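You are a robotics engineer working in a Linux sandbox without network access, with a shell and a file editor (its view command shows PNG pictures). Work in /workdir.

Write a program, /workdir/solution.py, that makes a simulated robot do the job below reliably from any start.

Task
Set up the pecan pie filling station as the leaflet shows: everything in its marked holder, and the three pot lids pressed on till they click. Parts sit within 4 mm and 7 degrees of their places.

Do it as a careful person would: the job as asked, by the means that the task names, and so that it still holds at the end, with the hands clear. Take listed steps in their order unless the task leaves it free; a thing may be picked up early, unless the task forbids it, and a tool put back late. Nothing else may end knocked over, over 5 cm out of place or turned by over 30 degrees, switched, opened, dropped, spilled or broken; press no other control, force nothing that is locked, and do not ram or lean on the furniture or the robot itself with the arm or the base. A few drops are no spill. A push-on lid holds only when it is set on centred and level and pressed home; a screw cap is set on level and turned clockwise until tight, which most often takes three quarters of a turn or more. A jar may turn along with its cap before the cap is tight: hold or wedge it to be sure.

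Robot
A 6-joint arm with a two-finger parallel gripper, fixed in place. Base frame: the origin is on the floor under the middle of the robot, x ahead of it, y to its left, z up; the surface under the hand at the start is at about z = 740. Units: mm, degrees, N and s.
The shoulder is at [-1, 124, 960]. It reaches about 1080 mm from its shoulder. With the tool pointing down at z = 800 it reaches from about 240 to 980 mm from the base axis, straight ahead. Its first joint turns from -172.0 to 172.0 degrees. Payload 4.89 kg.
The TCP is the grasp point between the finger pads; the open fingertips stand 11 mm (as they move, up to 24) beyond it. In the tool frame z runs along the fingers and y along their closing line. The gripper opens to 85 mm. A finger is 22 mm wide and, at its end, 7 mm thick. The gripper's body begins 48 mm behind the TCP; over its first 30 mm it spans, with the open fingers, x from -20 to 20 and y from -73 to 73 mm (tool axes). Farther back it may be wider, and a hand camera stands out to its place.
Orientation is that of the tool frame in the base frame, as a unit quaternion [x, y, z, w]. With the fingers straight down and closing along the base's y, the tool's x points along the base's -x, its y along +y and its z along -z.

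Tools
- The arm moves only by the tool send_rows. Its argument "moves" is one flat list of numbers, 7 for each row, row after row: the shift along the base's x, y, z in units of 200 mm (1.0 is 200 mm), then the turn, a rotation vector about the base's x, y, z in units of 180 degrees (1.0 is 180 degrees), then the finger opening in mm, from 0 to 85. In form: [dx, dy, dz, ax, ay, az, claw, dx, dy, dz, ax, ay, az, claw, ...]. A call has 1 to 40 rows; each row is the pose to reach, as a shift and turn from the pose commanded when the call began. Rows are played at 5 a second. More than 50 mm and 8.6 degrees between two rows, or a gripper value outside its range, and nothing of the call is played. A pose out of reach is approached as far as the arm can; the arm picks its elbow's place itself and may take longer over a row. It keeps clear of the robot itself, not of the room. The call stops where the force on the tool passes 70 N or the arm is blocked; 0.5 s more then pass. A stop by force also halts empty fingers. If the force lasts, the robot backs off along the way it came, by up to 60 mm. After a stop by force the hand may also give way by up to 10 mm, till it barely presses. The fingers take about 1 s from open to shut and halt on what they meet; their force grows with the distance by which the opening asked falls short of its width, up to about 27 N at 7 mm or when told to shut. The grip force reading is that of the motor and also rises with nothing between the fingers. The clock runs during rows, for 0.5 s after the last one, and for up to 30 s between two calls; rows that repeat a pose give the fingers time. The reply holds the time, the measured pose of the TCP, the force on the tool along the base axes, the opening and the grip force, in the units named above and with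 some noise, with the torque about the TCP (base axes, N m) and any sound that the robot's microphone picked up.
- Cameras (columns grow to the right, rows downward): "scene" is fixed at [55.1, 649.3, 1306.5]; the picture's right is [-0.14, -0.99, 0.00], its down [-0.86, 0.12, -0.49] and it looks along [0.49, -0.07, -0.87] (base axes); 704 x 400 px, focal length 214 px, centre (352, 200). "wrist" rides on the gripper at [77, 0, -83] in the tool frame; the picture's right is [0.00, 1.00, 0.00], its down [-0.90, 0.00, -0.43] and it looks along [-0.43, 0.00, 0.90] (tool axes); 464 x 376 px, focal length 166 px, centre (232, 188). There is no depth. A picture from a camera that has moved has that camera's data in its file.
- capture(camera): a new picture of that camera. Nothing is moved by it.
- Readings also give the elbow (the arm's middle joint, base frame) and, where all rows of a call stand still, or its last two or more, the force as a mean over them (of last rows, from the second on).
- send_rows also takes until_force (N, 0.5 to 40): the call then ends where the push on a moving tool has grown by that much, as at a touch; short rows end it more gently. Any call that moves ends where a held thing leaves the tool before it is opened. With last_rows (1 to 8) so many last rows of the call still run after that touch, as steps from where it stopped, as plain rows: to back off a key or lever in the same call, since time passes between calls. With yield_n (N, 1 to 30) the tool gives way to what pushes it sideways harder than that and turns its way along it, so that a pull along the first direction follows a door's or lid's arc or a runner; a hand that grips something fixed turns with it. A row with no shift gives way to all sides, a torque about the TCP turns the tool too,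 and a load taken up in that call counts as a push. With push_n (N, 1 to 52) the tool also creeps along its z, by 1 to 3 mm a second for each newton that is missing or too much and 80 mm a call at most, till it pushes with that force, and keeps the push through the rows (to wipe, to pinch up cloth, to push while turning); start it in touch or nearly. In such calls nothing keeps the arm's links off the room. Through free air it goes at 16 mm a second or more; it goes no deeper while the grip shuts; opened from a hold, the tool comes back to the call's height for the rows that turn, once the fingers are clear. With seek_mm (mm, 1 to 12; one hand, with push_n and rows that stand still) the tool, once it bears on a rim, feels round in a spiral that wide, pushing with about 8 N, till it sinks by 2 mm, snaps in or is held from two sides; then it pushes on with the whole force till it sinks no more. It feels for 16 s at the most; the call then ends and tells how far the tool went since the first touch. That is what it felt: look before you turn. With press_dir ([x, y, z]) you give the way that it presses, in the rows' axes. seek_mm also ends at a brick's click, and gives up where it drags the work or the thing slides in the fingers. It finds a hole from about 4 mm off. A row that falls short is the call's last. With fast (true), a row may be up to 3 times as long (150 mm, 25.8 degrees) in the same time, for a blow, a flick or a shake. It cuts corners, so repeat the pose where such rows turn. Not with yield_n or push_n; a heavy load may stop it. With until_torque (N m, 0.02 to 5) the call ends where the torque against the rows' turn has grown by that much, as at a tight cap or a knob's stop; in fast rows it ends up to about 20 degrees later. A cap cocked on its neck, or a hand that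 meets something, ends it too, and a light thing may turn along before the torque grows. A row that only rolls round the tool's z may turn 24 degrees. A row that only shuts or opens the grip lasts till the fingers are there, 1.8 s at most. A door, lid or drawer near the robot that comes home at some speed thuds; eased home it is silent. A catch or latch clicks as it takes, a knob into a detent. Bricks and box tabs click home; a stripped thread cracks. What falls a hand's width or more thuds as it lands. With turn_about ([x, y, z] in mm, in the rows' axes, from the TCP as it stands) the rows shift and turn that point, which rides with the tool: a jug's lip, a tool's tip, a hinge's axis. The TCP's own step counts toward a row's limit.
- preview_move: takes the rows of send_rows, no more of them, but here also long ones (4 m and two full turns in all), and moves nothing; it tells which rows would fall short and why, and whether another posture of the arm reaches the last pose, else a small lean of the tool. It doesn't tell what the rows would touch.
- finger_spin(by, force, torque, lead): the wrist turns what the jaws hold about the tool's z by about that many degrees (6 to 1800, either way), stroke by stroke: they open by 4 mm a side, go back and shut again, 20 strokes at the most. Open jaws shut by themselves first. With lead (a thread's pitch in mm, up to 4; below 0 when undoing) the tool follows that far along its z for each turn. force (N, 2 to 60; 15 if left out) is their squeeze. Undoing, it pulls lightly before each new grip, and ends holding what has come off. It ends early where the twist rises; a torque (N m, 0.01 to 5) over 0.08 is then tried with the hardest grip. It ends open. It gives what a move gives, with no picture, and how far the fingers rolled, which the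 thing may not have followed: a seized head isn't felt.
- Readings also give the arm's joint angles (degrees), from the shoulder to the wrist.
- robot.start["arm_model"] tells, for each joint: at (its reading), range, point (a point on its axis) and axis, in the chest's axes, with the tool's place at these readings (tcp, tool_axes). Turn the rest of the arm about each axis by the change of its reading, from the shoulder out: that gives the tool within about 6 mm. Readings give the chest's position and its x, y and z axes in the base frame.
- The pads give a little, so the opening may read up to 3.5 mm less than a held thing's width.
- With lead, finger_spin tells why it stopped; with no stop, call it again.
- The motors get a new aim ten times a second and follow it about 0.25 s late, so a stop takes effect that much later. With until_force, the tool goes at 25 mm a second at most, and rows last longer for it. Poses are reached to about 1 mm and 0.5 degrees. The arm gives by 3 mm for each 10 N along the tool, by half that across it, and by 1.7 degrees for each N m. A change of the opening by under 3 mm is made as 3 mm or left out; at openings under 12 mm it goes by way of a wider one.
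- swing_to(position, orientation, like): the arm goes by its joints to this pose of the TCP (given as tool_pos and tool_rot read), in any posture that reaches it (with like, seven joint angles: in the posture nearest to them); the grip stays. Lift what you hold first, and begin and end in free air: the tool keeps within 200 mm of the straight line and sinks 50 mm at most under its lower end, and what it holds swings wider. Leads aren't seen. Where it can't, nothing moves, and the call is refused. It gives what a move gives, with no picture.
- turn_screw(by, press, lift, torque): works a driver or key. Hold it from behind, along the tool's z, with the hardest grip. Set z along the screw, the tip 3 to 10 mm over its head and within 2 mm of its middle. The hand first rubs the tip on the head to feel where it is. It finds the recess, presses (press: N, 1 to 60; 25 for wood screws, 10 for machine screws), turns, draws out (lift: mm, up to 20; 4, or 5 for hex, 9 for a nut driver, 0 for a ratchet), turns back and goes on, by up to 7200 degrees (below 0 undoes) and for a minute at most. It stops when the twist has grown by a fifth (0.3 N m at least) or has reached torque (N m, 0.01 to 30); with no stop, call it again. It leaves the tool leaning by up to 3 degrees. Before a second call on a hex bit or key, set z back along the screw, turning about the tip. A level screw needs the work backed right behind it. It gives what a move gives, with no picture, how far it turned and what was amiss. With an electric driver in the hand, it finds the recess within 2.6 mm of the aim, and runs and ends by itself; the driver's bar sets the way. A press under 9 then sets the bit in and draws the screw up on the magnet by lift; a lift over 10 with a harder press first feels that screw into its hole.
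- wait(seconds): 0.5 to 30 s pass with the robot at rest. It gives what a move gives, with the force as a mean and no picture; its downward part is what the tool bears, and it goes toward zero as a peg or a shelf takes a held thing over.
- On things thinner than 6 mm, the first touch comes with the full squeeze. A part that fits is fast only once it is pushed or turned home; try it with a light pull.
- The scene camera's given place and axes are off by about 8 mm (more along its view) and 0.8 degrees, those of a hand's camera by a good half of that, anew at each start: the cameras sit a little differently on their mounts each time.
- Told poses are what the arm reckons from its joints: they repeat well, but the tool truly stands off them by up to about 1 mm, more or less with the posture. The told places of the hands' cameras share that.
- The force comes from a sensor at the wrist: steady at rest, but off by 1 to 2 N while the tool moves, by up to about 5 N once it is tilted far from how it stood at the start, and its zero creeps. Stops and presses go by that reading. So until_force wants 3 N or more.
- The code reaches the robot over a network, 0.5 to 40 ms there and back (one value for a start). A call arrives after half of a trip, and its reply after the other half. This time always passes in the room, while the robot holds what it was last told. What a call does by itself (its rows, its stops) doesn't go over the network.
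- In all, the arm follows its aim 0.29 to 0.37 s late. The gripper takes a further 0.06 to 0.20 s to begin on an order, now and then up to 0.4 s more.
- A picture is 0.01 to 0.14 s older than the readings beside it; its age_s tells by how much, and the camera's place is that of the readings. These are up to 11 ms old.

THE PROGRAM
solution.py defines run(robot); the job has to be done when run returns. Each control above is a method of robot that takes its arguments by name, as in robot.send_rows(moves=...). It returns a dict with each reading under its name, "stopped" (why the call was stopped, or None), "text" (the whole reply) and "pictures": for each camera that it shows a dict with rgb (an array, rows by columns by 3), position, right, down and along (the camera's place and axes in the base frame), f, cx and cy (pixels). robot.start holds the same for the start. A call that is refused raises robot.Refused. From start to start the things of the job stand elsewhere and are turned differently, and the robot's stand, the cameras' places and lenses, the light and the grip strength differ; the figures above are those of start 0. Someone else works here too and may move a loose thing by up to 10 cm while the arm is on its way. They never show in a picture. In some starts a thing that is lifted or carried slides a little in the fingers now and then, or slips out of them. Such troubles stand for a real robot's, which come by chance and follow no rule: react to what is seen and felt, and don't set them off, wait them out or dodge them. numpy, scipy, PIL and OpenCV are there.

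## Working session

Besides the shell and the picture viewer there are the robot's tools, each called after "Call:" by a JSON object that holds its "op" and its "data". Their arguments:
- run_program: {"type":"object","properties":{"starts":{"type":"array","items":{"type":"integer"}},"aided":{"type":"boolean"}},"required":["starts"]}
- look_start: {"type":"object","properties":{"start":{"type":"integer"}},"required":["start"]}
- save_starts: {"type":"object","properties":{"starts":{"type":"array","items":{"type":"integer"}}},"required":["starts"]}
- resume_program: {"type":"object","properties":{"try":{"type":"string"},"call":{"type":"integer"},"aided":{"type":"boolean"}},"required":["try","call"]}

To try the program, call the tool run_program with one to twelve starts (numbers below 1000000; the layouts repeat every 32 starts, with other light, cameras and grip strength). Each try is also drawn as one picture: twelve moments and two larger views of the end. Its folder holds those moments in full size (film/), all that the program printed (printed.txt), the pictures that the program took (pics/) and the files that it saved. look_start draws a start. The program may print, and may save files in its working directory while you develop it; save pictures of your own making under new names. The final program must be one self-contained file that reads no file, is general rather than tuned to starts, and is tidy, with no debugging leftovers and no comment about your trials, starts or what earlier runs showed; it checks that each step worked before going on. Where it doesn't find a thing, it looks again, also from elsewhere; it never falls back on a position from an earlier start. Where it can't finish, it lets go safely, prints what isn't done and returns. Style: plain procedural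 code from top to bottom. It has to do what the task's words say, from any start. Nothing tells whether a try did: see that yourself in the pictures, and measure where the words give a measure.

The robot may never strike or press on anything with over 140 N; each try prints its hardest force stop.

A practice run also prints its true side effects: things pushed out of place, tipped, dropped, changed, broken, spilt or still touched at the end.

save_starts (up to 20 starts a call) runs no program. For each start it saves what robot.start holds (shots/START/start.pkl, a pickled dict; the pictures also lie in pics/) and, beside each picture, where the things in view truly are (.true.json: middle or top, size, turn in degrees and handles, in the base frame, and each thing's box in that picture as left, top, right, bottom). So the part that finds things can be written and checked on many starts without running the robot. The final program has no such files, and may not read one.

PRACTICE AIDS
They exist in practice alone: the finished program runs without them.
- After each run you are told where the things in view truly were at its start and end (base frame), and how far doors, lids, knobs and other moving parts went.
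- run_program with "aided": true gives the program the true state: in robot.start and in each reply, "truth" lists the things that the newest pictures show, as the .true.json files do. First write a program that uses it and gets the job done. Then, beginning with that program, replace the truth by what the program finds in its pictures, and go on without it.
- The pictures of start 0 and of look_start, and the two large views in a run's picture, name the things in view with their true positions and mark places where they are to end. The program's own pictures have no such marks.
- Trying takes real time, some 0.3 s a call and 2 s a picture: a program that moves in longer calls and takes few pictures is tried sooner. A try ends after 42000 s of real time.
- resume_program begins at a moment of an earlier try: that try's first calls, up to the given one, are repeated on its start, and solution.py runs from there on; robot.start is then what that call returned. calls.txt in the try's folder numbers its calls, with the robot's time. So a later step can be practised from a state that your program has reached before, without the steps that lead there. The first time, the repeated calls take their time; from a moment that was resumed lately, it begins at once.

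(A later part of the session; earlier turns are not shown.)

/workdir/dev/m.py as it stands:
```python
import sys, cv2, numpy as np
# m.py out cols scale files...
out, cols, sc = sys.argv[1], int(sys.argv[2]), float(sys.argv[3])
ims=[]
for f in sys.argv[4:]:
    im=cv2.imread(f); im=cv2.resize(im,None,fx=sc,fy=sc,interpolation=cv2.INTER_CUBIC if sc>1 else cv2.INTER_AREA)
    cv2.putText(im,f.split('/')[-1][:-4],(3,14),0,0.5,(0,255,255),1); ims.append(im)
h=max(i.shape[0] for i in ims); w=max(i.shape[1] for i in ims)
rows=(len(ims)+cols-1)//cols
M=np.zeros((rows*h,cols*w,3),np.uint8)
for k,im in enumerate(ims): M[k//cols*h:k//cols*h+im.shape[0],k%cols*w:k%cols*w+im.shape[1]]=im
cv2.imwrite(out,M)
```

Call:
{"op": "run_program", "data": {"starts": [0,1,2,3,4,5,6,7,8,9,10,11], "aided": true}}

```text
start 0: the program ran to its end; ended at 37 s after 23 calls; force stops 0; side effects: none; picture: runs/011_start0/film.png
truly, at the start (base frame, mm): filling station tray middle [525.0, 340.0, 763.0], turned 137.0 degrees; small mixing bowl middle [239.0, 612.0, 778.0], turned 134.0 degrees; brown egg middle [39.0, 472.0, 759.0], turned -121.0 degrees; brown egg middle [64.0, 670.0, 760.0], turned 155.0 degrees; brown egg middle [178.0, 396.0, 761.0], turned 131.0 degrees; sugar pot middle [908.0, 24.0, 782.0], turned 48.0 degrees; pecan pot middle [847.0, 236.0, 782.0], turned 162.0 degrees; chocolate chip pot middle [704.0, 67.0, 782.0], turned -5.0 degrees; corn syrup bottle middle [960.0, 135.0, 807.0], turned 96.0 degrees; bourbon bottle middle [545.0, -28.0, 796.0], turned -12.0 degrees; short whisk middle [327.0, 261.0, 759.0], turned -58.0 degrees; pot lid middle [502.0, 71.0, 747.0], turned -65.0 degrees; pot lid middle [650.0, -39.0, 747.0],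 turned 156.0 degrees; pot lid middle [815.0, -74.0, 747.0], turned -180.0 degrees; leaflet middle [676.0, 591.0, 873.0], turned -38.0 degrees
truly, at the end (base frame, mm): filling station tray middle [525.0, 340.0, 763.0], turned 137.0 degrees; small mixing bowl middle [239.0, 612.0, 778.0], turned 134.0 degrees; brown egg middle [39.0, 472.0, 759.0], turned -121.0 degrees; brown egg middle [64.0, 670.0, 760.0], turned 155.0 degrees; brown egg middle [178.0, 396.0, 761.0], turned 131.0 degrees; sugar pot middle [908.0, 24.0, 782.0], turned 48.0 degrees; pecan pot middle [847.0, 236.0, 782.0], turned 162.0 degrees; chocolate chip pot middle [704.0, 67.0, 782.0], turned -5.0 degrees; corn syrup bottle middle [960.0, 135.0, 807.0], turned 96.0 degrees; bourbon bottle middle [545.0, -28.0, 796.0], turned -12.0 degrees; short whisk middle [327.0, 261.0, 759.0], turned -58.0 degrees; pot lid middle [502.0, 71.0, 747.0], turned -65.0 degrees; pot lid middle [650.0, -39.0, 747.0], turned 156.0 degrees; pot lid middle [815.0, -74.0, 747.0], turned -180.0 degrees; leaflet middle [676.0, 591.0, 873.0], turned -38.0 degrees

start 1: the program crashed; ended at 23 s after 15 calls; force stops 0; side effects: none; picture: runs/011_start1/film.png
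truly, at the start (base frame, mm): filling station tray middle [356.0, 452.0, 763.0], turned -47.0 degrees; small mixing bowl middle [148.0, 810.0, 778.0], turned 85.0 degrees; brown egg middle [34.0, 532.0, 762.0], turned 106.0 degrees; brown egg middle [33.0, 650.0, 762.0], turned -39.0 degrees; brown egg middle [-100.0, 763.0, 760.0], turned 173.0 degrees; sugar pot middle [577.0, 220.0, 782.0], turned 51.0 degrees; pecan pot middle [759.0, 243.0, 782.0], turned 8.0 degrees; chocolate chip pot middle [819.0, 340.0, 782.0], turned 108.0 degrees; corn syrup bottle middle [661.0, 86.0, 807.0], turned -112.0 degrees; bourbon bottle middle [476.0, 170.0, 796.0], turned 93.0 degrees; short whisk middle [250.0, 316.0, 759.0], turned -45.0 degrees; pot lid middle [667.0, 284.0, 747.0], turned 112.0 degrees; pot lid middle [754.0, 56.0, 747.0], turned -109.0 degrees; pot lid middle [593.0, 5.0, 747.0], turned -160.0 degrees; egg flat middle [32.0, 597.0, 749.0], turned -44.0 degrees
truly, at the end (base frame, mm): filling station tray middle [356.0, 452.0, 763.0], turned -47.0 degrees; small mixing bowl middle [148.0, 810.0, 778.0], turned 85.0 degrees; brown egg middle [34.0, 532.0, 762.0], turned 106.0 degrees; brown egg middle [33.0, 650.0, 762.0], turned -39.0 degrees; brown egg middle [-100.0, 763.0, 760.0], turned 173.0 degrees; sugar pot middle [577.0, 220.0, 782.0], turned 51.0 degrees; pecan pot middle [759.0, 243.0, 782.0], turned 8.0 degrees; chocolate chip pot middle [819.0, 340.0, 782.0], turned 108.0 degrees; corn syrup bottle middle [661.0, 86.0, 807.0], turned -112.0 degrees; bourbon bottle middle [476.0, 170.0, 796.0], turned 93.0 degrees; short whisk middle [250.0, 316.0, 759.0], turned -45.0 degrees; pot lid middle [667.0, 284.0, 747.0], turned 112.0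 degrees; pot lid middle [754.0, 56.0, 747.0], turned -109.0 degrees; pot lid middle [593.0, 5.0, 747.0], turned -160.0 degrees; egg flat middle [32.0, 597.0, 749.0], turned -44.0 degrees
Traceback (most recent call last):
  File "solution.py", line 435, in run
    l = [x for x in _LOG[0]['truth'] + robot.start['truth'] if 'leaflet' in x['name']][0]
        ~~~~~~~~~~~~~~~~~~~~~~~~~~~~~~~~~~~~~~~~~~~~~~~~~~~~~~~~~~~~~~~~~~~~~~~~~~~~~~^^^
IndexError: list index out of range

start 2: the program ran to its end; ended at 36 s after 23 calls; force stops 0; side effects: none; picture: runs/011_start2/film.png
truly, at the start (base frame, mm): filling station tray middle [378.0, 419.0, 763.0], turned -44.0 degrees; small mixing bowl middle [179.0, 731.0, 778.0], turned 162.0 degrees; brown egg middle [-93.0, 547.0, 759.0], turned 39.0 degrees; brown egg middle [154.0, 402.0, 760.0], turned 87.0 degrees; brown egg middle [-11.0, 613.0, 761.0], turned -13.0 degrees; sugar pot middle [522.0, 180.0, 782.0], turned -33.0 degrees; pecan pot middle [605.0, 135.0, 782.0], turned -137.0 degrees; chocolate chip pot middle [693.0, 220.0, 782.0], turned 92.0 degrees; corn syrup bottle middle [445.0, 51.0, 807.0], turned 49.0 degrees; bourbon bottle middle [683.0, 111.0, 796.0], turned 30.0 degrees; short whisk middle [237.0, 269.0, 759.0], turned -52.0 degrees; pot lid middle [707.0, 4.0, 747.0], turned -166.0 degrees; pot lid middle [385.0, 120.0, 747.0], turned 129.0 degrees; pot lid middle [567.0, 39.0, 747.0], turned -63.0 degrees; leaflet middle [584.0, 585.0, 873.0], turned -48.0 degrees
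truly, at the end (base frame, mm): filling station tray middle [378.0, 419.0, 763.0], turned -44.0 degrees; small mixing bowl middle [179.0, 731.0, 778.0], turned 162.0 degrees; brown egg middle [-93.0, 547.0, 759.0], turned 39.0 degrees; brown egg middle [154.0, 402.0, 760.0], turned 87.0 degrees; brown egg middle [-11.0, 613.0, 761.0], turned -13.0 degrees; sugar pot middle [522.0, 180.0, 782.0], turned -33.0 degrees; pecan pot middle [605.0, 135.0, 782.0], turned -137.0 degrees; chocolate chip pot middle [693.0, 220.0, 782.0], turned 92.0 degrees; corn syrup bottle middle [445.0, 51.0, 807.0], turned 49.0 degrees; bourbon bottle middle [683.0, 111.0, 796.0], turned 30.0 degrees; short whisk middle [237.0, 269.0, 759.0], turned -52.0 degrees; pot lid middle [707.0, 4.0, 747.0], turned -166.0 degrees; pot lid middle [385.0, 120.0, 747.0], turned 129.0 degrees; pot lid middle [567.0, 39.0, 747.0], turned -63.0 degrees; leaflet middle [584.0, 585.0, 873.0], turned -48.0 degrees; egg flat middle [30.0, 518.0, 749.0], turned -41.0 degrees

start 3: the program ran to its end; ended at 37 s after 23 calls; force stops 0; side effects: none; picture: runs/011_start3/film.png
truly, at the start (base frame, mm): filling station tray middle [374.0, 487.0, 763.0], turned -42.0 degrees; small mixing bowl middle [172.0, 881.0, 778.0], turned -169.0 degrees; brown egg middle [-10.0, 812.0, 759.0], turned -175.0 degrees; brown egg middle [120.0, 633.0, 759.0], turned 116.0 degrees; brown egg middle [151.0, 458.0, 760.0], turned 13.0 degrees; sugar pot middle [657.0, 96.0, 782.0], turned 4.0 degrees; pecan pot middle [842.0, 258.0, 782.0], turned 151.0 degrees; chocolate chip pot middle [530.0, 206.0, 782.0], turned -47.0 degrees; corn syrup bottle middle [665.0, 372.0, 807.0], turned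 11.0 degrees; bourbon bottle middle [558.0, 280.0, 796.0], turned 21.0 degrees; short whisk middle [249.0, 356.0, 759.0], turned -44.0 degrees; pot lid middle [350.0, 206.0, 747.0], turned -103.0 degrees; pot lid middle [455.0, 154.0, 747.0], turned -100.0 degrees; pot lid middle [600.0, -20.0, 747.0], turned -22.0 degrees; egg flat middle [-4.0, 633.0, 749.0], turned -45.0 degrees; leaflet middle [526.0, 702.0, 873.0], turned -47.0 degrees
truly, at the end (base frame, mm): filling station tray middle [374.0, 487.0, 763.0], turned -42.0 degrees; small mixing bowl middle [172.0, 881.0, 778.0], turned -169.0 degrees; brown egg middle [-10.0, 812.0, 759.0], turned -175.0 degrees; brown egg middle [120.0, 633.0, 759.0], turned 116.0 degrees; brown egg middle [151.0, 458.0, 760.0], turned 13.0 degrees; sugar pot middle [657.0, 96.0, 782.0], turned 4.0 degrees; pecan pot middle [842.0, 258.0, 782.0], turned 151.0 degrees; chocolate chip pot middle [530.0, 206.0, 782.0], turned -47.0 degrees; corn syrup bottle middle [665.0, 372.0, 807.0], turned 11.0 degrees; bourbon bottle middle [558.0, 280.0, 796.0], turned 21.0 degrees; short whisk middle [249.0, 356.0, 759.0], turned -44.0 degrees; pot lid middle [350.0, 206.0, 747.0], turned -103.0 degrees; pot lid middle [455.0, 154.0, 747.0], turned -100.0 degrees; leaflet middle [526.0, 702.0, 873.0], turned -47.0 degrees

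start 4: the program crashed; ended at 22 s after 15 calls; force stops 0; side effects: none; picture: runs/011_start4/film.png
truly, at the start (base frame, mm): filling station tray middle [495.0, 430.0, 763.0], turned -46.0 degrees; small mixing bowl middle [296.0, 734.0, 778.0], turned -121.0 degrees; brown egg middle [79.0, 551.0, 760.0], turned 61.0 degrees; brown egg middle [173.0, 417.0, 759.0], turned 28.0 degrees; brown egg middle [26.0, 723.0, 759.0], turned -101.0 degrees; sugar pot middle [965.0, 178.0, 782.0], turned 169.0 degrees; pecan pot middle [712.0, 217.0, 782.0], turned -50.0 degrees; chocolate chip pot middle [767.0, 285.0, 782.0], turned -174.0 degrees; corn syrup bottle middle [754.0, 55.0, 807.0], turned 111.0 degrees; bourbon bottle middle [807.0, 125.0, 796.0], turned 114.0 degrees; short whisk middle [291.0, 362.0, 759.0], turned -46.0 degrees; pot lid middle [516.0, 152.0, 747.0], turned -88.0 degrees; pot lid middle [643.0, 137.0, 747.0], turned -179.0 degrees; pot lid middle [791.0, -42.0, 747.0], turned 17.0 degrees
truly, at the end (base frame, mm): filling station tray middle [495.0, 430.0, 763.0], turned -46.0 degrees; small mixing bowl middle [296.0, 734.0, 778.0], turned -121.0 degrees; brown egg middle [79.0, 551.0, 760.0], turned 61.0 degrees; brown egg middle [173.0, 417.0, 759.0], turned 28.0 degrees; brown egg middle [26.0, 723.0, 759.0], turned -101.0 degrees; sugar pot middle [965.0, 178.0, 782.0], turned 169.0 degrees; pecan pot middle [712.0, 217.0, 782.0], turned -50.0 degrees; chocolate chip pot middle [767.0, 285.0, 782.0], turned -174.0 degrees; corn syrup bottle middle [754.0, 55.0, 807.0], turned 111.0 degrees; bourbon bottle middle [807.0, 125.0, 796.0], turned 114.0 degrees; short whisk middle [291.0, 362.0, 759.0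], turned -46.0 degrees; pot lid middle [516.0, 152.0, 747.0], turned -88.0 degrees; pot lid middle [643.0, 137.0, 747.0], turned -179.0 degrees; pot lid middle [791.0, -42.0, 747.0], turned 17.0 degrees; egg flat middle [140.0, 564.0, 749.0], turned -47.0 degrees
Traceback (most recent call last):
  File "solution.py", line 435, in run
    l = [x for x in _LOG[0]['truth'] + robot.start['truth'] if 'leaflet' in x['name']][0]
        ~~~~~~~~~~~~~~~~~~~~~~~~~~~~~~~~~~~~~~~~~~~~~~~~~~~~~~~~~~~~~~~~~~~~~~~~~~~~~~^^^
IndexError: list index out of range

start 5: the program ran to its end; ended at 38 s after 23 calls; force stops 0; side effects: none; picture: runs/011_start5/film.png
truly, at the start (base frame, mm): filling station tray middle [539.0, 414.0, 763.0], turned -43.0 degrees; small mixing bowl middle [294.0, 816.0, 778.0], turned -169.0 degrees; brown egg middle [61.0, 712.0, 760.0], turned -138.0 degrees; brown egg middle [108.0, 612.0, 760.0], turned 135.0 degrees; brown egg middle [276.0, 635.0, 760.0], turned -162.0 degrees; sugar pot middle [897.0, -35.0, 782.0], turned 109.0 degrees; pecan pot middle [977.0, 208.0, 782.0], turned 44.0 degrees; chocolate chip pot middle [807.0, 77.0, 782.0], turned 10.0 degrees; corn syrup bottle middle [788.0, 207.0, 807.0], turned 49.0 degrees; bourbon bottle middle [656.0, 166.0, 796.0], turned -176.0 degrees; short whisk middle [375.0, 310.0, 759.0], turned -44.0 degrees; pot lid middle [549.0, 147.0, 747.0], turned -68.0 degrees; pot lid middle [719.0, 19.0, 747.0], turned 130.0 degrees; pot lid middle [799.0, -76.0, 747.0], turned -95.0 degrees; egg flat middle [210.0, 562.0, 749.0], turned -45.0 degrees; leaflet middle [709.0, 627.0, 873.0], turned -42.0 degrees
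truly, at the end (base frame, mm): filling station tray middle [539.0, 414.0, 763.0], turned -43.0 degrees; small mixing bowl middle [294.0, 816.0, 778.0], turned -169.0 degrees; brown egg middle [108.0, 612.0, 760.0], turned 135.0 degrees; brown egg middle [276.0, 635.0, 760.0], turned -162.0 degrees; sugar pot middle [897.0, -35.0, 782.0], turned 109.0 degrees; pecan pot middle [977.0, 208.0, 782.0], turned 44.0 degrees; chocolate chip pot middle [807.0, 77.0, 782.0], turned 10.0 degrees; corn syrup bottle middle [788.0, 207.0, 807.0], turned 49.0 degrees; bourbon bottle middle [656.0, 166.0, 796.0], turned -176.0 degrees; short whisk middle [375.0, 310.0, 759.0], turned -44.0 degrees; pot lid middle [549.0, 147.0, 747.0], turned -68.0 degrees; pot lid middle [719.0, 19.0, 747.0], turned 130.0 degrees; pot lid middle [799.0, -76.0, 747.0], turned -95.0 degrees; leaflet middle [709.0, 627.0, 873.0], turned -42.0 degrees; egg flat middle [210.0, 562.0, 749.0], turned -45.0 degrees

start 6: the program crashed; ended at 22 s after 15 calls; force stops 0; side effects: none; picture: runs/011_start6/film.png
truly, at the start (base frame, mm): filling station tray middle [336.0, 467.0, 763.0], turned -45.0 degrees; small mixing bowl middle [135.0, 769.0, 778.0], turned -13.0 degrees; brown egg middle [-11.0, 558.0, 759.0], turned -134.0 degrees; brown egg middle [-19.0, 689.0, 772.0], turned 137.0 degrees; brown egg middle [-36.0, 634.0, 759.0], turned 128.0 degrees; sugar pot middle [645.0, 175.0, 782.0], turned 75.0 degrees; pecan pot middle [646.0, 318.0, 782.0], turned 130.0 degrees; chocolate chip pot middle [530.0, 268.0, 782.0], turned 10.0 degrees; corn syrup bottle middle [342.0, 218.0, 807.0], turned -94.0 degrees; bourbon bottle middle [532.0, 88.0, 796.0],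 turned 173.0 degrees; short whisk middle [174.0, 380.0, 759.0], turned -46.0 degrees; pot lid middle [462.0, 161.0, 747.0], turned -87.0 degrees; pot lid middle [659.0, 62.0, 747.0], turned -28.0 degrees; pot lid middle [589.0, -5.0, 747.0], turned -87.0 degrees
truly, at the end (base frame, mm): filling station tray middle [336.0, 467.0, 763.0], turned -45.0 degrees; small mixing bowl middle [135.0, 769.0, 778.0], turned -13.0 degrees; brown egg middle [-11.0, 558.0, 759.0], turned -134.0 degrees; brown egg middle [-19.0, 689.0, 772.0], turned 137.0 degrees; brown egg middle [-36.0, 634.0, 759.0], turned 128.0 degrees; sugar pot middle [645.0, 175.0, 782.0], turned 75.0 degrees; pecan pot middle [646.0, 318.0, 782.0], turned 130.0 degrees; chocolate chip pot middle [530.0, 268.0, 782.0], turned 10.0 degrees; corn syrup bottle middle [342.0, 218.0, 807.0], turned -94.0 degrees; bourbon bottle middle [532.0, 88.0, 796.0], turned 173.0 degrees; short whisk middle [174.0, 380.0, 759.0], turned -46.0 degrees; pot lid middle [462.0, 161.0, 747.0], turned -87.0 degrees; pot lid middle [659.0, 62.0, 747.0], turned -28.0 degrees; pot lid middle [589.0, -5.0, 747.0], turned -87.0 degrees; egg flat middle [-20.0, 688.0, 749.0], turned -43.0 degrees
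Traceback (most recent call last):
  File "solution.py", line 435, in run
    l = [x for x in _LOG[0]['truth'] + robot.start['truth'] if 'leaflet' in x['name']][0]
        ~~~~~~~~~~~~~~~~~~~~~~~~~~~~~~~~~~~~~~~~~~~~~~~~~~~~~~~~~~~~~~~~~~~~~~~~~~~~~~^^^
IndexError: list index out of range

start 7: the program crashed; ended at 23 s after 15 calls; force stops 0; side effects: none; picture: runs/011_start7/film.png
truly, at the start (base frame, mm): filling station tray middle [478.0, 482.0, 763.0], turned -46.0 degrees; small mixing bowl middle [266.0, 818.0, 778.0], turned -117.0 degrees; brown egg middle [207.0, 484.0, 759.0], turned -134.0 degrees; brown egg middle [110.0, 830.0, 759.0], turned 66.0 degrees; brown egg middle [61.0, 752.0, 760.0], turned 115.0 degrees; sugar pot middle [711.0, 320.0, 782.0], turned 164.0 degrees; pecan pot middle [640.0, 100.0, 782.0], turned 113.0 degrees; chocolate chip pot middle [755.0, 130.0, 782.0], turned -23.0 degrees; corn syrup bottle middle [876.0, 334.0, 807.0], turned -159.0 degrees; bourbon bottle middle [884.0, 103.0, 796.0], turned -107.0 degrees; short whisk middle [390.0, 339.0, 759.0], turned -45.0 degrees; pot lid middle [574.0, 158.0, 747.0], turned 138.0 degrees; pot lid middle [642.0, 228.0, 747.0], turned 171.0 degrees; pot lid middle [824.0, 11.0, 747.0], turned -85.0 degrees
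truly, at the end (base frame, mm): filling station tray middle [478.0, 482.0, 763.0], turned -46.0 degrees; small mixing bowl middle [266.0, 818.0, 778.0], turned -117.0 degrees; brown egg middle [207.0, 484.0, 759.0], turned -134.0 degrees; brown egg middle [110.0, 830.0, 759.0], turned 66.0 degrees; brown egg middle [61.0, 752.0, 760.0], turned 115.0 degrees; sugar pot middle [711.0, 320.0, 782.0], turned 164.0 degrees; pecan pot middle [640.0, 100.0, 782.0], turned 113.0 degrees; chocolate chip pot middle [755.0, 130.0, 782.0], turned -23.0 degrees; corn syrup bottle middle [876.0, 334.0, 807.0], turned -159.0 degrees; bourbon bottle middle [884.0, 103.0, 796.0], turned -107.0 degrees; short whisk middle [390.0, 339.0, 759.0], turned -45.0 degrees; pot lid middle [574.0, 158.0, 747.0], turned 138.0 degrees; pot lid middle [642.0, 228.0, 747.0], turned 171.0 degrees; pot lid middle [824.0, 11.0, 747.0], turned -85.0 degrees; egg flat middle [138.0, 633.0, 749.0], turned -45.0 degrees
Traceback (most recent call last):
  File "solution.py", line 435, in run
    l = [x for x in _LOG[0]['truth'] + robot.start['truth'] if 'leaflet' in x['name']][0]
        ~~~~~~~~~~~~~~~~~~~~~~~~~~~~~~~~~~~~~~~~~~~~~~~~~~~~~~~~~~~~~~~~~~~~~~~~~~~~~~^^^
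IndexError: list index out of range

start 8: the program crashed; ended at 22 s after 15 calls; force stops 0; side effects: none; picture: runs/011_start8/film.png
truly, at the start (base frame, mm): filling station tray middle [421.0, 581.0, 763.0], turned -42.0 degrees; small mixing bowl middle [202.0, 890.0, 778.0], turned -58.0 degrees; brown egg middle [141.0, 689.0, 765.0], turned -41.0 degrees; brown egg middle [93.0, 573.0, 759.0], turned -101.0 degrees; brown egg middle [60.0, 656.0, 762.0], turned 129.0 degrees; sugar pot middle [598.0, 362.0, 782.0], turned -114.0 degrees; pecan pot middle [785.0, 297.0, 782.0], turned -108.0 degrees; chocolate chip pot middle [692.0, 405.0, 782.0], turned 137.0 degrees; corn syrup bottle middle [617.0, 222.0, 807.0], turned -54.0 degrees; bourbon bottle middle [670.0, 313.0, 796.0], turned -171.0 degrees; short whisk middle [270.0, 431.0, 759.0], turned -51.0 degrees; pot lid middle [506.0, 225.0, 747.0], turned 36.0 degrees; pot lid middle [438.0, 293.0, 747.0], turned 49.0 degrees; pot lid middle [821.0, 184.0, 747.0], turned -83.0 degrees
truly, at the end (base frame, mm): filling station tray middle [421.0, 581.0, 763.0], turned -42.0 degrees; small mixing bowl middle [202.0, 890.0, 778.0], turned -58.0 degrees; brown egg middle [141.0, 689.0, 765.0], turned -41.0 degrees; brown egg middle [93.0, 573.0, 759.0], turned -101.0 degrees; brown egg middle [60.0, 656.0, 762.0], turned 129.0 degrees; sugar pot middle [598.0, 362.0, 782.0], turned -114.0 degrees; pecan pot middle [785.0, 297.0, 782.0], turned -108.0 degrees; chocolate chip pot middle [692.0, 405.0, 782.0], turned 137.0 degrees; corn syrup bottle middle [617.0, 222.0, 807.0], turned -54.0 degrees; bourbon bottle middle [670.0, 313.0, 796.0], turned -171.0 degrees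; short whisk middle [270.0, 431.0, 759.0], turned -51.0 degrees; pot lid middle [821.0, 184.0, 747.0], turned -83.0 degrees; egg flat middle [67.0, 704.0, 749.0], turned -45.0 degrees
Traceback (most recent call last):
  File "solution.py", line 435, in run
    l = [x for x in _LOG[0]['truth'] + robot.start['truth'] if 'leaflet' in x['name']][0]
        ~~~~~~~~~~~~~~~~~~~~~~~~~~~~~~~~~~~~~~~~~~~~~~~~~~~~~~~~~~~~~~~~~~~~~~~~~~~~~~^^^
IndexError: list index out of range

start 9: the program ran to its end; ended at 37 s after 23 calls; force stops 0; side effects: none; picture: runs/011_start9/film.png
truly, at the start (base frame, mm): filling station tray middle [361.0, 459.0, 763.0], turned -46.0 degrees; small mixing bowl middle [45.0, 748.0, 778.0], turned -165.0 degrees; brown egg middle [78.0, 376.0, 759.0], turned -15.0 degrees; brown egg middle [-3.0, 563.0, 772.0], turned 135.0 degrees; brown egg middle [-143.0, 714.0, 759.0], turned -159.0 degrees; sugar pot middle [521.0, 50.0, 782.0], turned -130.0 degrees; pecan pot middle [349.0, 175.0, 782.0], turned -82.0 degrees; chocolate chip pot middle [585.0, 246.0, 782.0], turned 175.0 degrees; corn syrup bottle middle [709.0, 329.0, 807.0], turned -25.0 degrees; bourbon bottle middle [466.0, 149.0, 796.0], turned -83.0 degrees; short whisk middle [218.0, 313.0, 759.0], turned -45.0 degrees; pot lid middle [623.0, -41.0, 747.0], turned -161.0 degrees; pot lid middle [563.0, 124.0, 747.0], turned 40.0 degrees; pot lid middle [762.0, 93.0, 747.0], turned 15.0 degrees; leaflet middle [549.0, 648.0, 873.0], turned -48.0 degrees
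truly, at the end (base frame, mm): filling station tray middle [361.0, 459.0, 763.0], turned -46.0 degrees; small mixing bowl middle [45.0, 748.0, 778.0], turned -165.0 degrees; brown egg middle [78.0, 376.0, 759.0], turned -15.0 degrees; brown egg middle [-3.0, 563.0, 772.0], turned 135.0 degrees; brown egg middle [-143.0, 714.0, 759.0], turned -159.0 degrees; sugar pot middle [521.0, 50.0, 782.0], turned -130.0 degrees; pecan pot middle [349.0, 175.0, 782.0], turned -82.0 degrees; chocolate chip pot middle [585.0, 246.0, 782.0], turned 175.0 degrees; corn syrup bottle middle [709.0, 329.0, 807.0], turned -25.0 degrees; bourbon bottle middle [466.0, 149.0, 796.0], turned -83.0 degrees; short whisk middle [218.0, 313.0, 759.0], turned -45.0 degrees; pot lid middle [623.0, -41.0, 747.0], turned -161.0 degrees; pot lid middle [563.0, 124.0, 747.0], turned 40.0 degrees; pot lid middle [762.0, 93.0, 747.0], turned 15.0 degrees; leaflet middle [549.0, 648.0, 873.0], turned -48.0 degrees; egg flat middle [-4.0, 562.0, 749.0], turned -45.0 degrees

start 10: the program crashed; ended at 22 s after 15 calls; force stops 0; side effects: none; picture: runs/011_start10/film.png
truly, at the start (base frame, mm): filling station tray middle [446.0, 386.0, 763.0], turned -49.0 degrees; small mixing bowl middle [277.0, 784.0, 778.0], turned 41.0 degrees; brown egg middle [164.0, 633.0, 759.0], turned 47.0 degrees; brown egg middle [-23.0, 752.0, 759.0], turned -81.0 degrees; brown egg middle [219.0, 427.0, 760.0], turned 93.0 degrees; sugar pot middle [552.0, 30.0, 782.0], turned -46.0 degrees; pecan pot middle [755.0, -25.0, 782.0], turned 129.0 degrees; chocolate chip pot middle [865.0, 56.0, 782.0], turned 14.0 degrees; corn syrup bottle middle [810.0, 206.0, 807.0], turned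 -166.0 degrees; bourbon bottle middle [743.0, 277.0, 796.0], turned -75.0 degrees; short whisk middle [284.0, 273.0, 759.0], turned -40.0 degrees; pot lid middle [656.0, 214.0, 747.0], turned 116.0 degrees; pot lid middle [682.0, 70.0, 747.0], turned -171.0 degrees; pot lid middle [701.0, -107.0, 747.0], turned -86.0 degrees
truly, at the end (base frame, mm): filling station tray middle [446.0, 386.0, 763.0], turned -49.0 degrees; small mixing bowl middle [277.0, 784.0, 778.0], turned 41.0 degrees; brown egg middle [164.0, 633.0, 759.0], turned 47.0 degrees; brown egg middle [-23.0, 752.0, 759.0], turned -81.0 degrees; brown egg middle [219.0, 427.0, 760.0], turned 93.0 degrees; sugar pot middle [552.0, 30.0, 782.0], turned -46.0 degrees; pecan pot middle [755.0, -25.0, 782.0], turned 129.0 degrees; chocolate chip pot middle [865.0, 56.0, 782.0], turned 14.0 degrees; corn syrup bottle middle [810.0, 206.0, 807.0], turned -166.0 degrees; bourbon bottle middle [743.0, 277.0, 796.0], turned -75.0 degrees; short whisk middle [284.0, 273.0, 759.0], turned -40.0 degrees; pot lid middle [656.0, 214.0, 747.0], turned 116.0 degrees; pot lid middle [682.0, 70.0, 747.0], turned -171.0 degrees; pot lid middle [701.0, -107.0, 747.0], turned -86.0 degrees; egg flat middle [103.0, 527.0, 749.0], turned -45.0 degrees
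Traceback (most recent call last):
  File "solution.py", line 435, in run
    l = [x for x in _LOG[0]['truth'] + robot.start['truth'] if 'leaflet' in x['name']][0]
        ~~~~~~~~~~~~~~~~~~~~~~~~~~~~~~~~~~~~~~~~~~~~~~~~~~~~~~~~~~~~~~~~~~~~~~~~~~~~~~^^^
IndexError: list index out of range

start 11: the program crashed; ended at 24 s after 15 calls; force stops 0; side effects: none; picture: runs/011_start11/film.png
truly, at the start (base frame, mm): filling station tray middle [558.0, 538.0, 763.0], turned -46.0 degrees; small mixing bowl middle [401.0, 846.0, 778.0], turned 131.0 degrees; brown egg middle [51.0, 736.0, 759.0], turned -146.0 degrees; brown egg middle [259.0, 563.0, 759.0], turned -161.0 degrees; brown egg middle [96.0, 891.0, 760.0], turned -142.0 degrees; sugar pot middle [954.0, 323.0, 782.0], turned -116.0 degrees; pecan pot middle [732.0, 318.0, 782.0], turned -42.0 degrees; chocolate chip pot middle [807.0, 224.0, 782.0], turned -132.0 degrees; corn syrup bottle middle [845.0, 315.0, 807.0], turned 75.0 degrees; bourbon bottle middle [768.0, 382.0, 796.0], turned -178.0 degrees; short whisk middle [466.0, 342.0, 759.0], turned -27.0 degrees; pot lid middle [597.0, 240.0, 747.0], turned 49.0 degrees; pot lid middle [670.0, 168.0, 747.0], turned 114.0 degrees; pot lid middle [721.0, 58.0, 747.0], turned 133.0 degrees; egg flat middle [173.0, 668.0, 749.0], turned -45.0 degrees
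truly, at the end (base frame, mm): filling station tray middle [558.0, 538.0, 763.0], turned -46.0 degrees; small mixing bowl middle [401.0, 846.0, 778.0], turned 131.0 degrees; brown egg middle [51.0, 736.0, 759.0], turned -146.0 degrees; brown egg middle [259.0, 563.0, 759.0], turned -161.0 degrees; brown egg middle [96.0, 891.0, 760.0], turned -142.0 degrees; sugar pot middle [954.0, 323.0, 782.0], turned -116.0 degrees; pecan pot middle [732.0, 318.0, 782.0], turned -42.0 degrees; chocolate chip pot middle [807.0, 224.0, 782.0], turned -132.0 degrees; corn syrup bottle middle [845.0, 315.0, 807.0], turned 75.0 degrees; bourbon bottle middle [768.0, 382.0, 796.0], turned -178.0 degrees; short whisk middle [466.0, 342.0, 759.0], turned -27.0 degrees; pot lid middle [597.0, 240.0, 747.0], turned 49.0 degrees; pot lid middle [670.0, 168.0, 747.0], turned 114.0 degrees; pot lid middle [721.0, 58.0, 747.0], turned 133.0 degrees; egg flat middle [173.0, 668.0, 749.0], turned -45.0 degrees
Traceback (most recent call last):
  File "solution.py", line 435, in run
    l = [x for x in _LOG[0]['truth'] + robot.start['truth'] if 'leaflet' in x['name']][0]
        ~~~~~~~~~~~~~~~~~~~~~~~~~~~~~~~~~~~~~~~~~~~~~~~~~~~~~~~~~~~~~~~~~~~~~~~~~~~~~~^^^
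IndexError: list index out of range
```

```bash
cd /workdir; ls src dev; ls runs/011_start5 runs/011_start5/pics | head -40; python3 dev/m.py view/a.png 4 0.9 $(ls runs/011_start5/pics/*wrist.png | tail -11) $(ls runs/011_start11/pics/*wrist.png | tail -5)
```

```text
dev:
base.py
collect.py
kin.py
lay.py
leaf.py
log.py
m.py
mont.py
pf.py
side.py
sor.py
tray.npy
tray2.npy
trayfit.py
trayfit2.py
v.py

src:
1_shapes.py
2_arm.py
3_camera.py
runs/011_start5:
calls.txt
film
film.png
log.pkl
pics
printed.txt
solution.py

runs/011_start5/pics:
000_scene.json
000_scene.png
000_wrist.json
000_wrist.png
003_wrist.json
003_wrist.png
006_wrist.json
006_wrist.png
008_wrist.json
008_wrist.png
011_wrist.json
011_wrist.png
013_wrist.json
013_wrist.png
016_wrist.json
016_wrist.png
018_wrist.json
018_wrist.png
021_wrist.json
021_wrist.png
023_wrist.json
023_wrist.png
026_wrist.json
026_wrist.png
028_wrist.json
028_wrist.png
```

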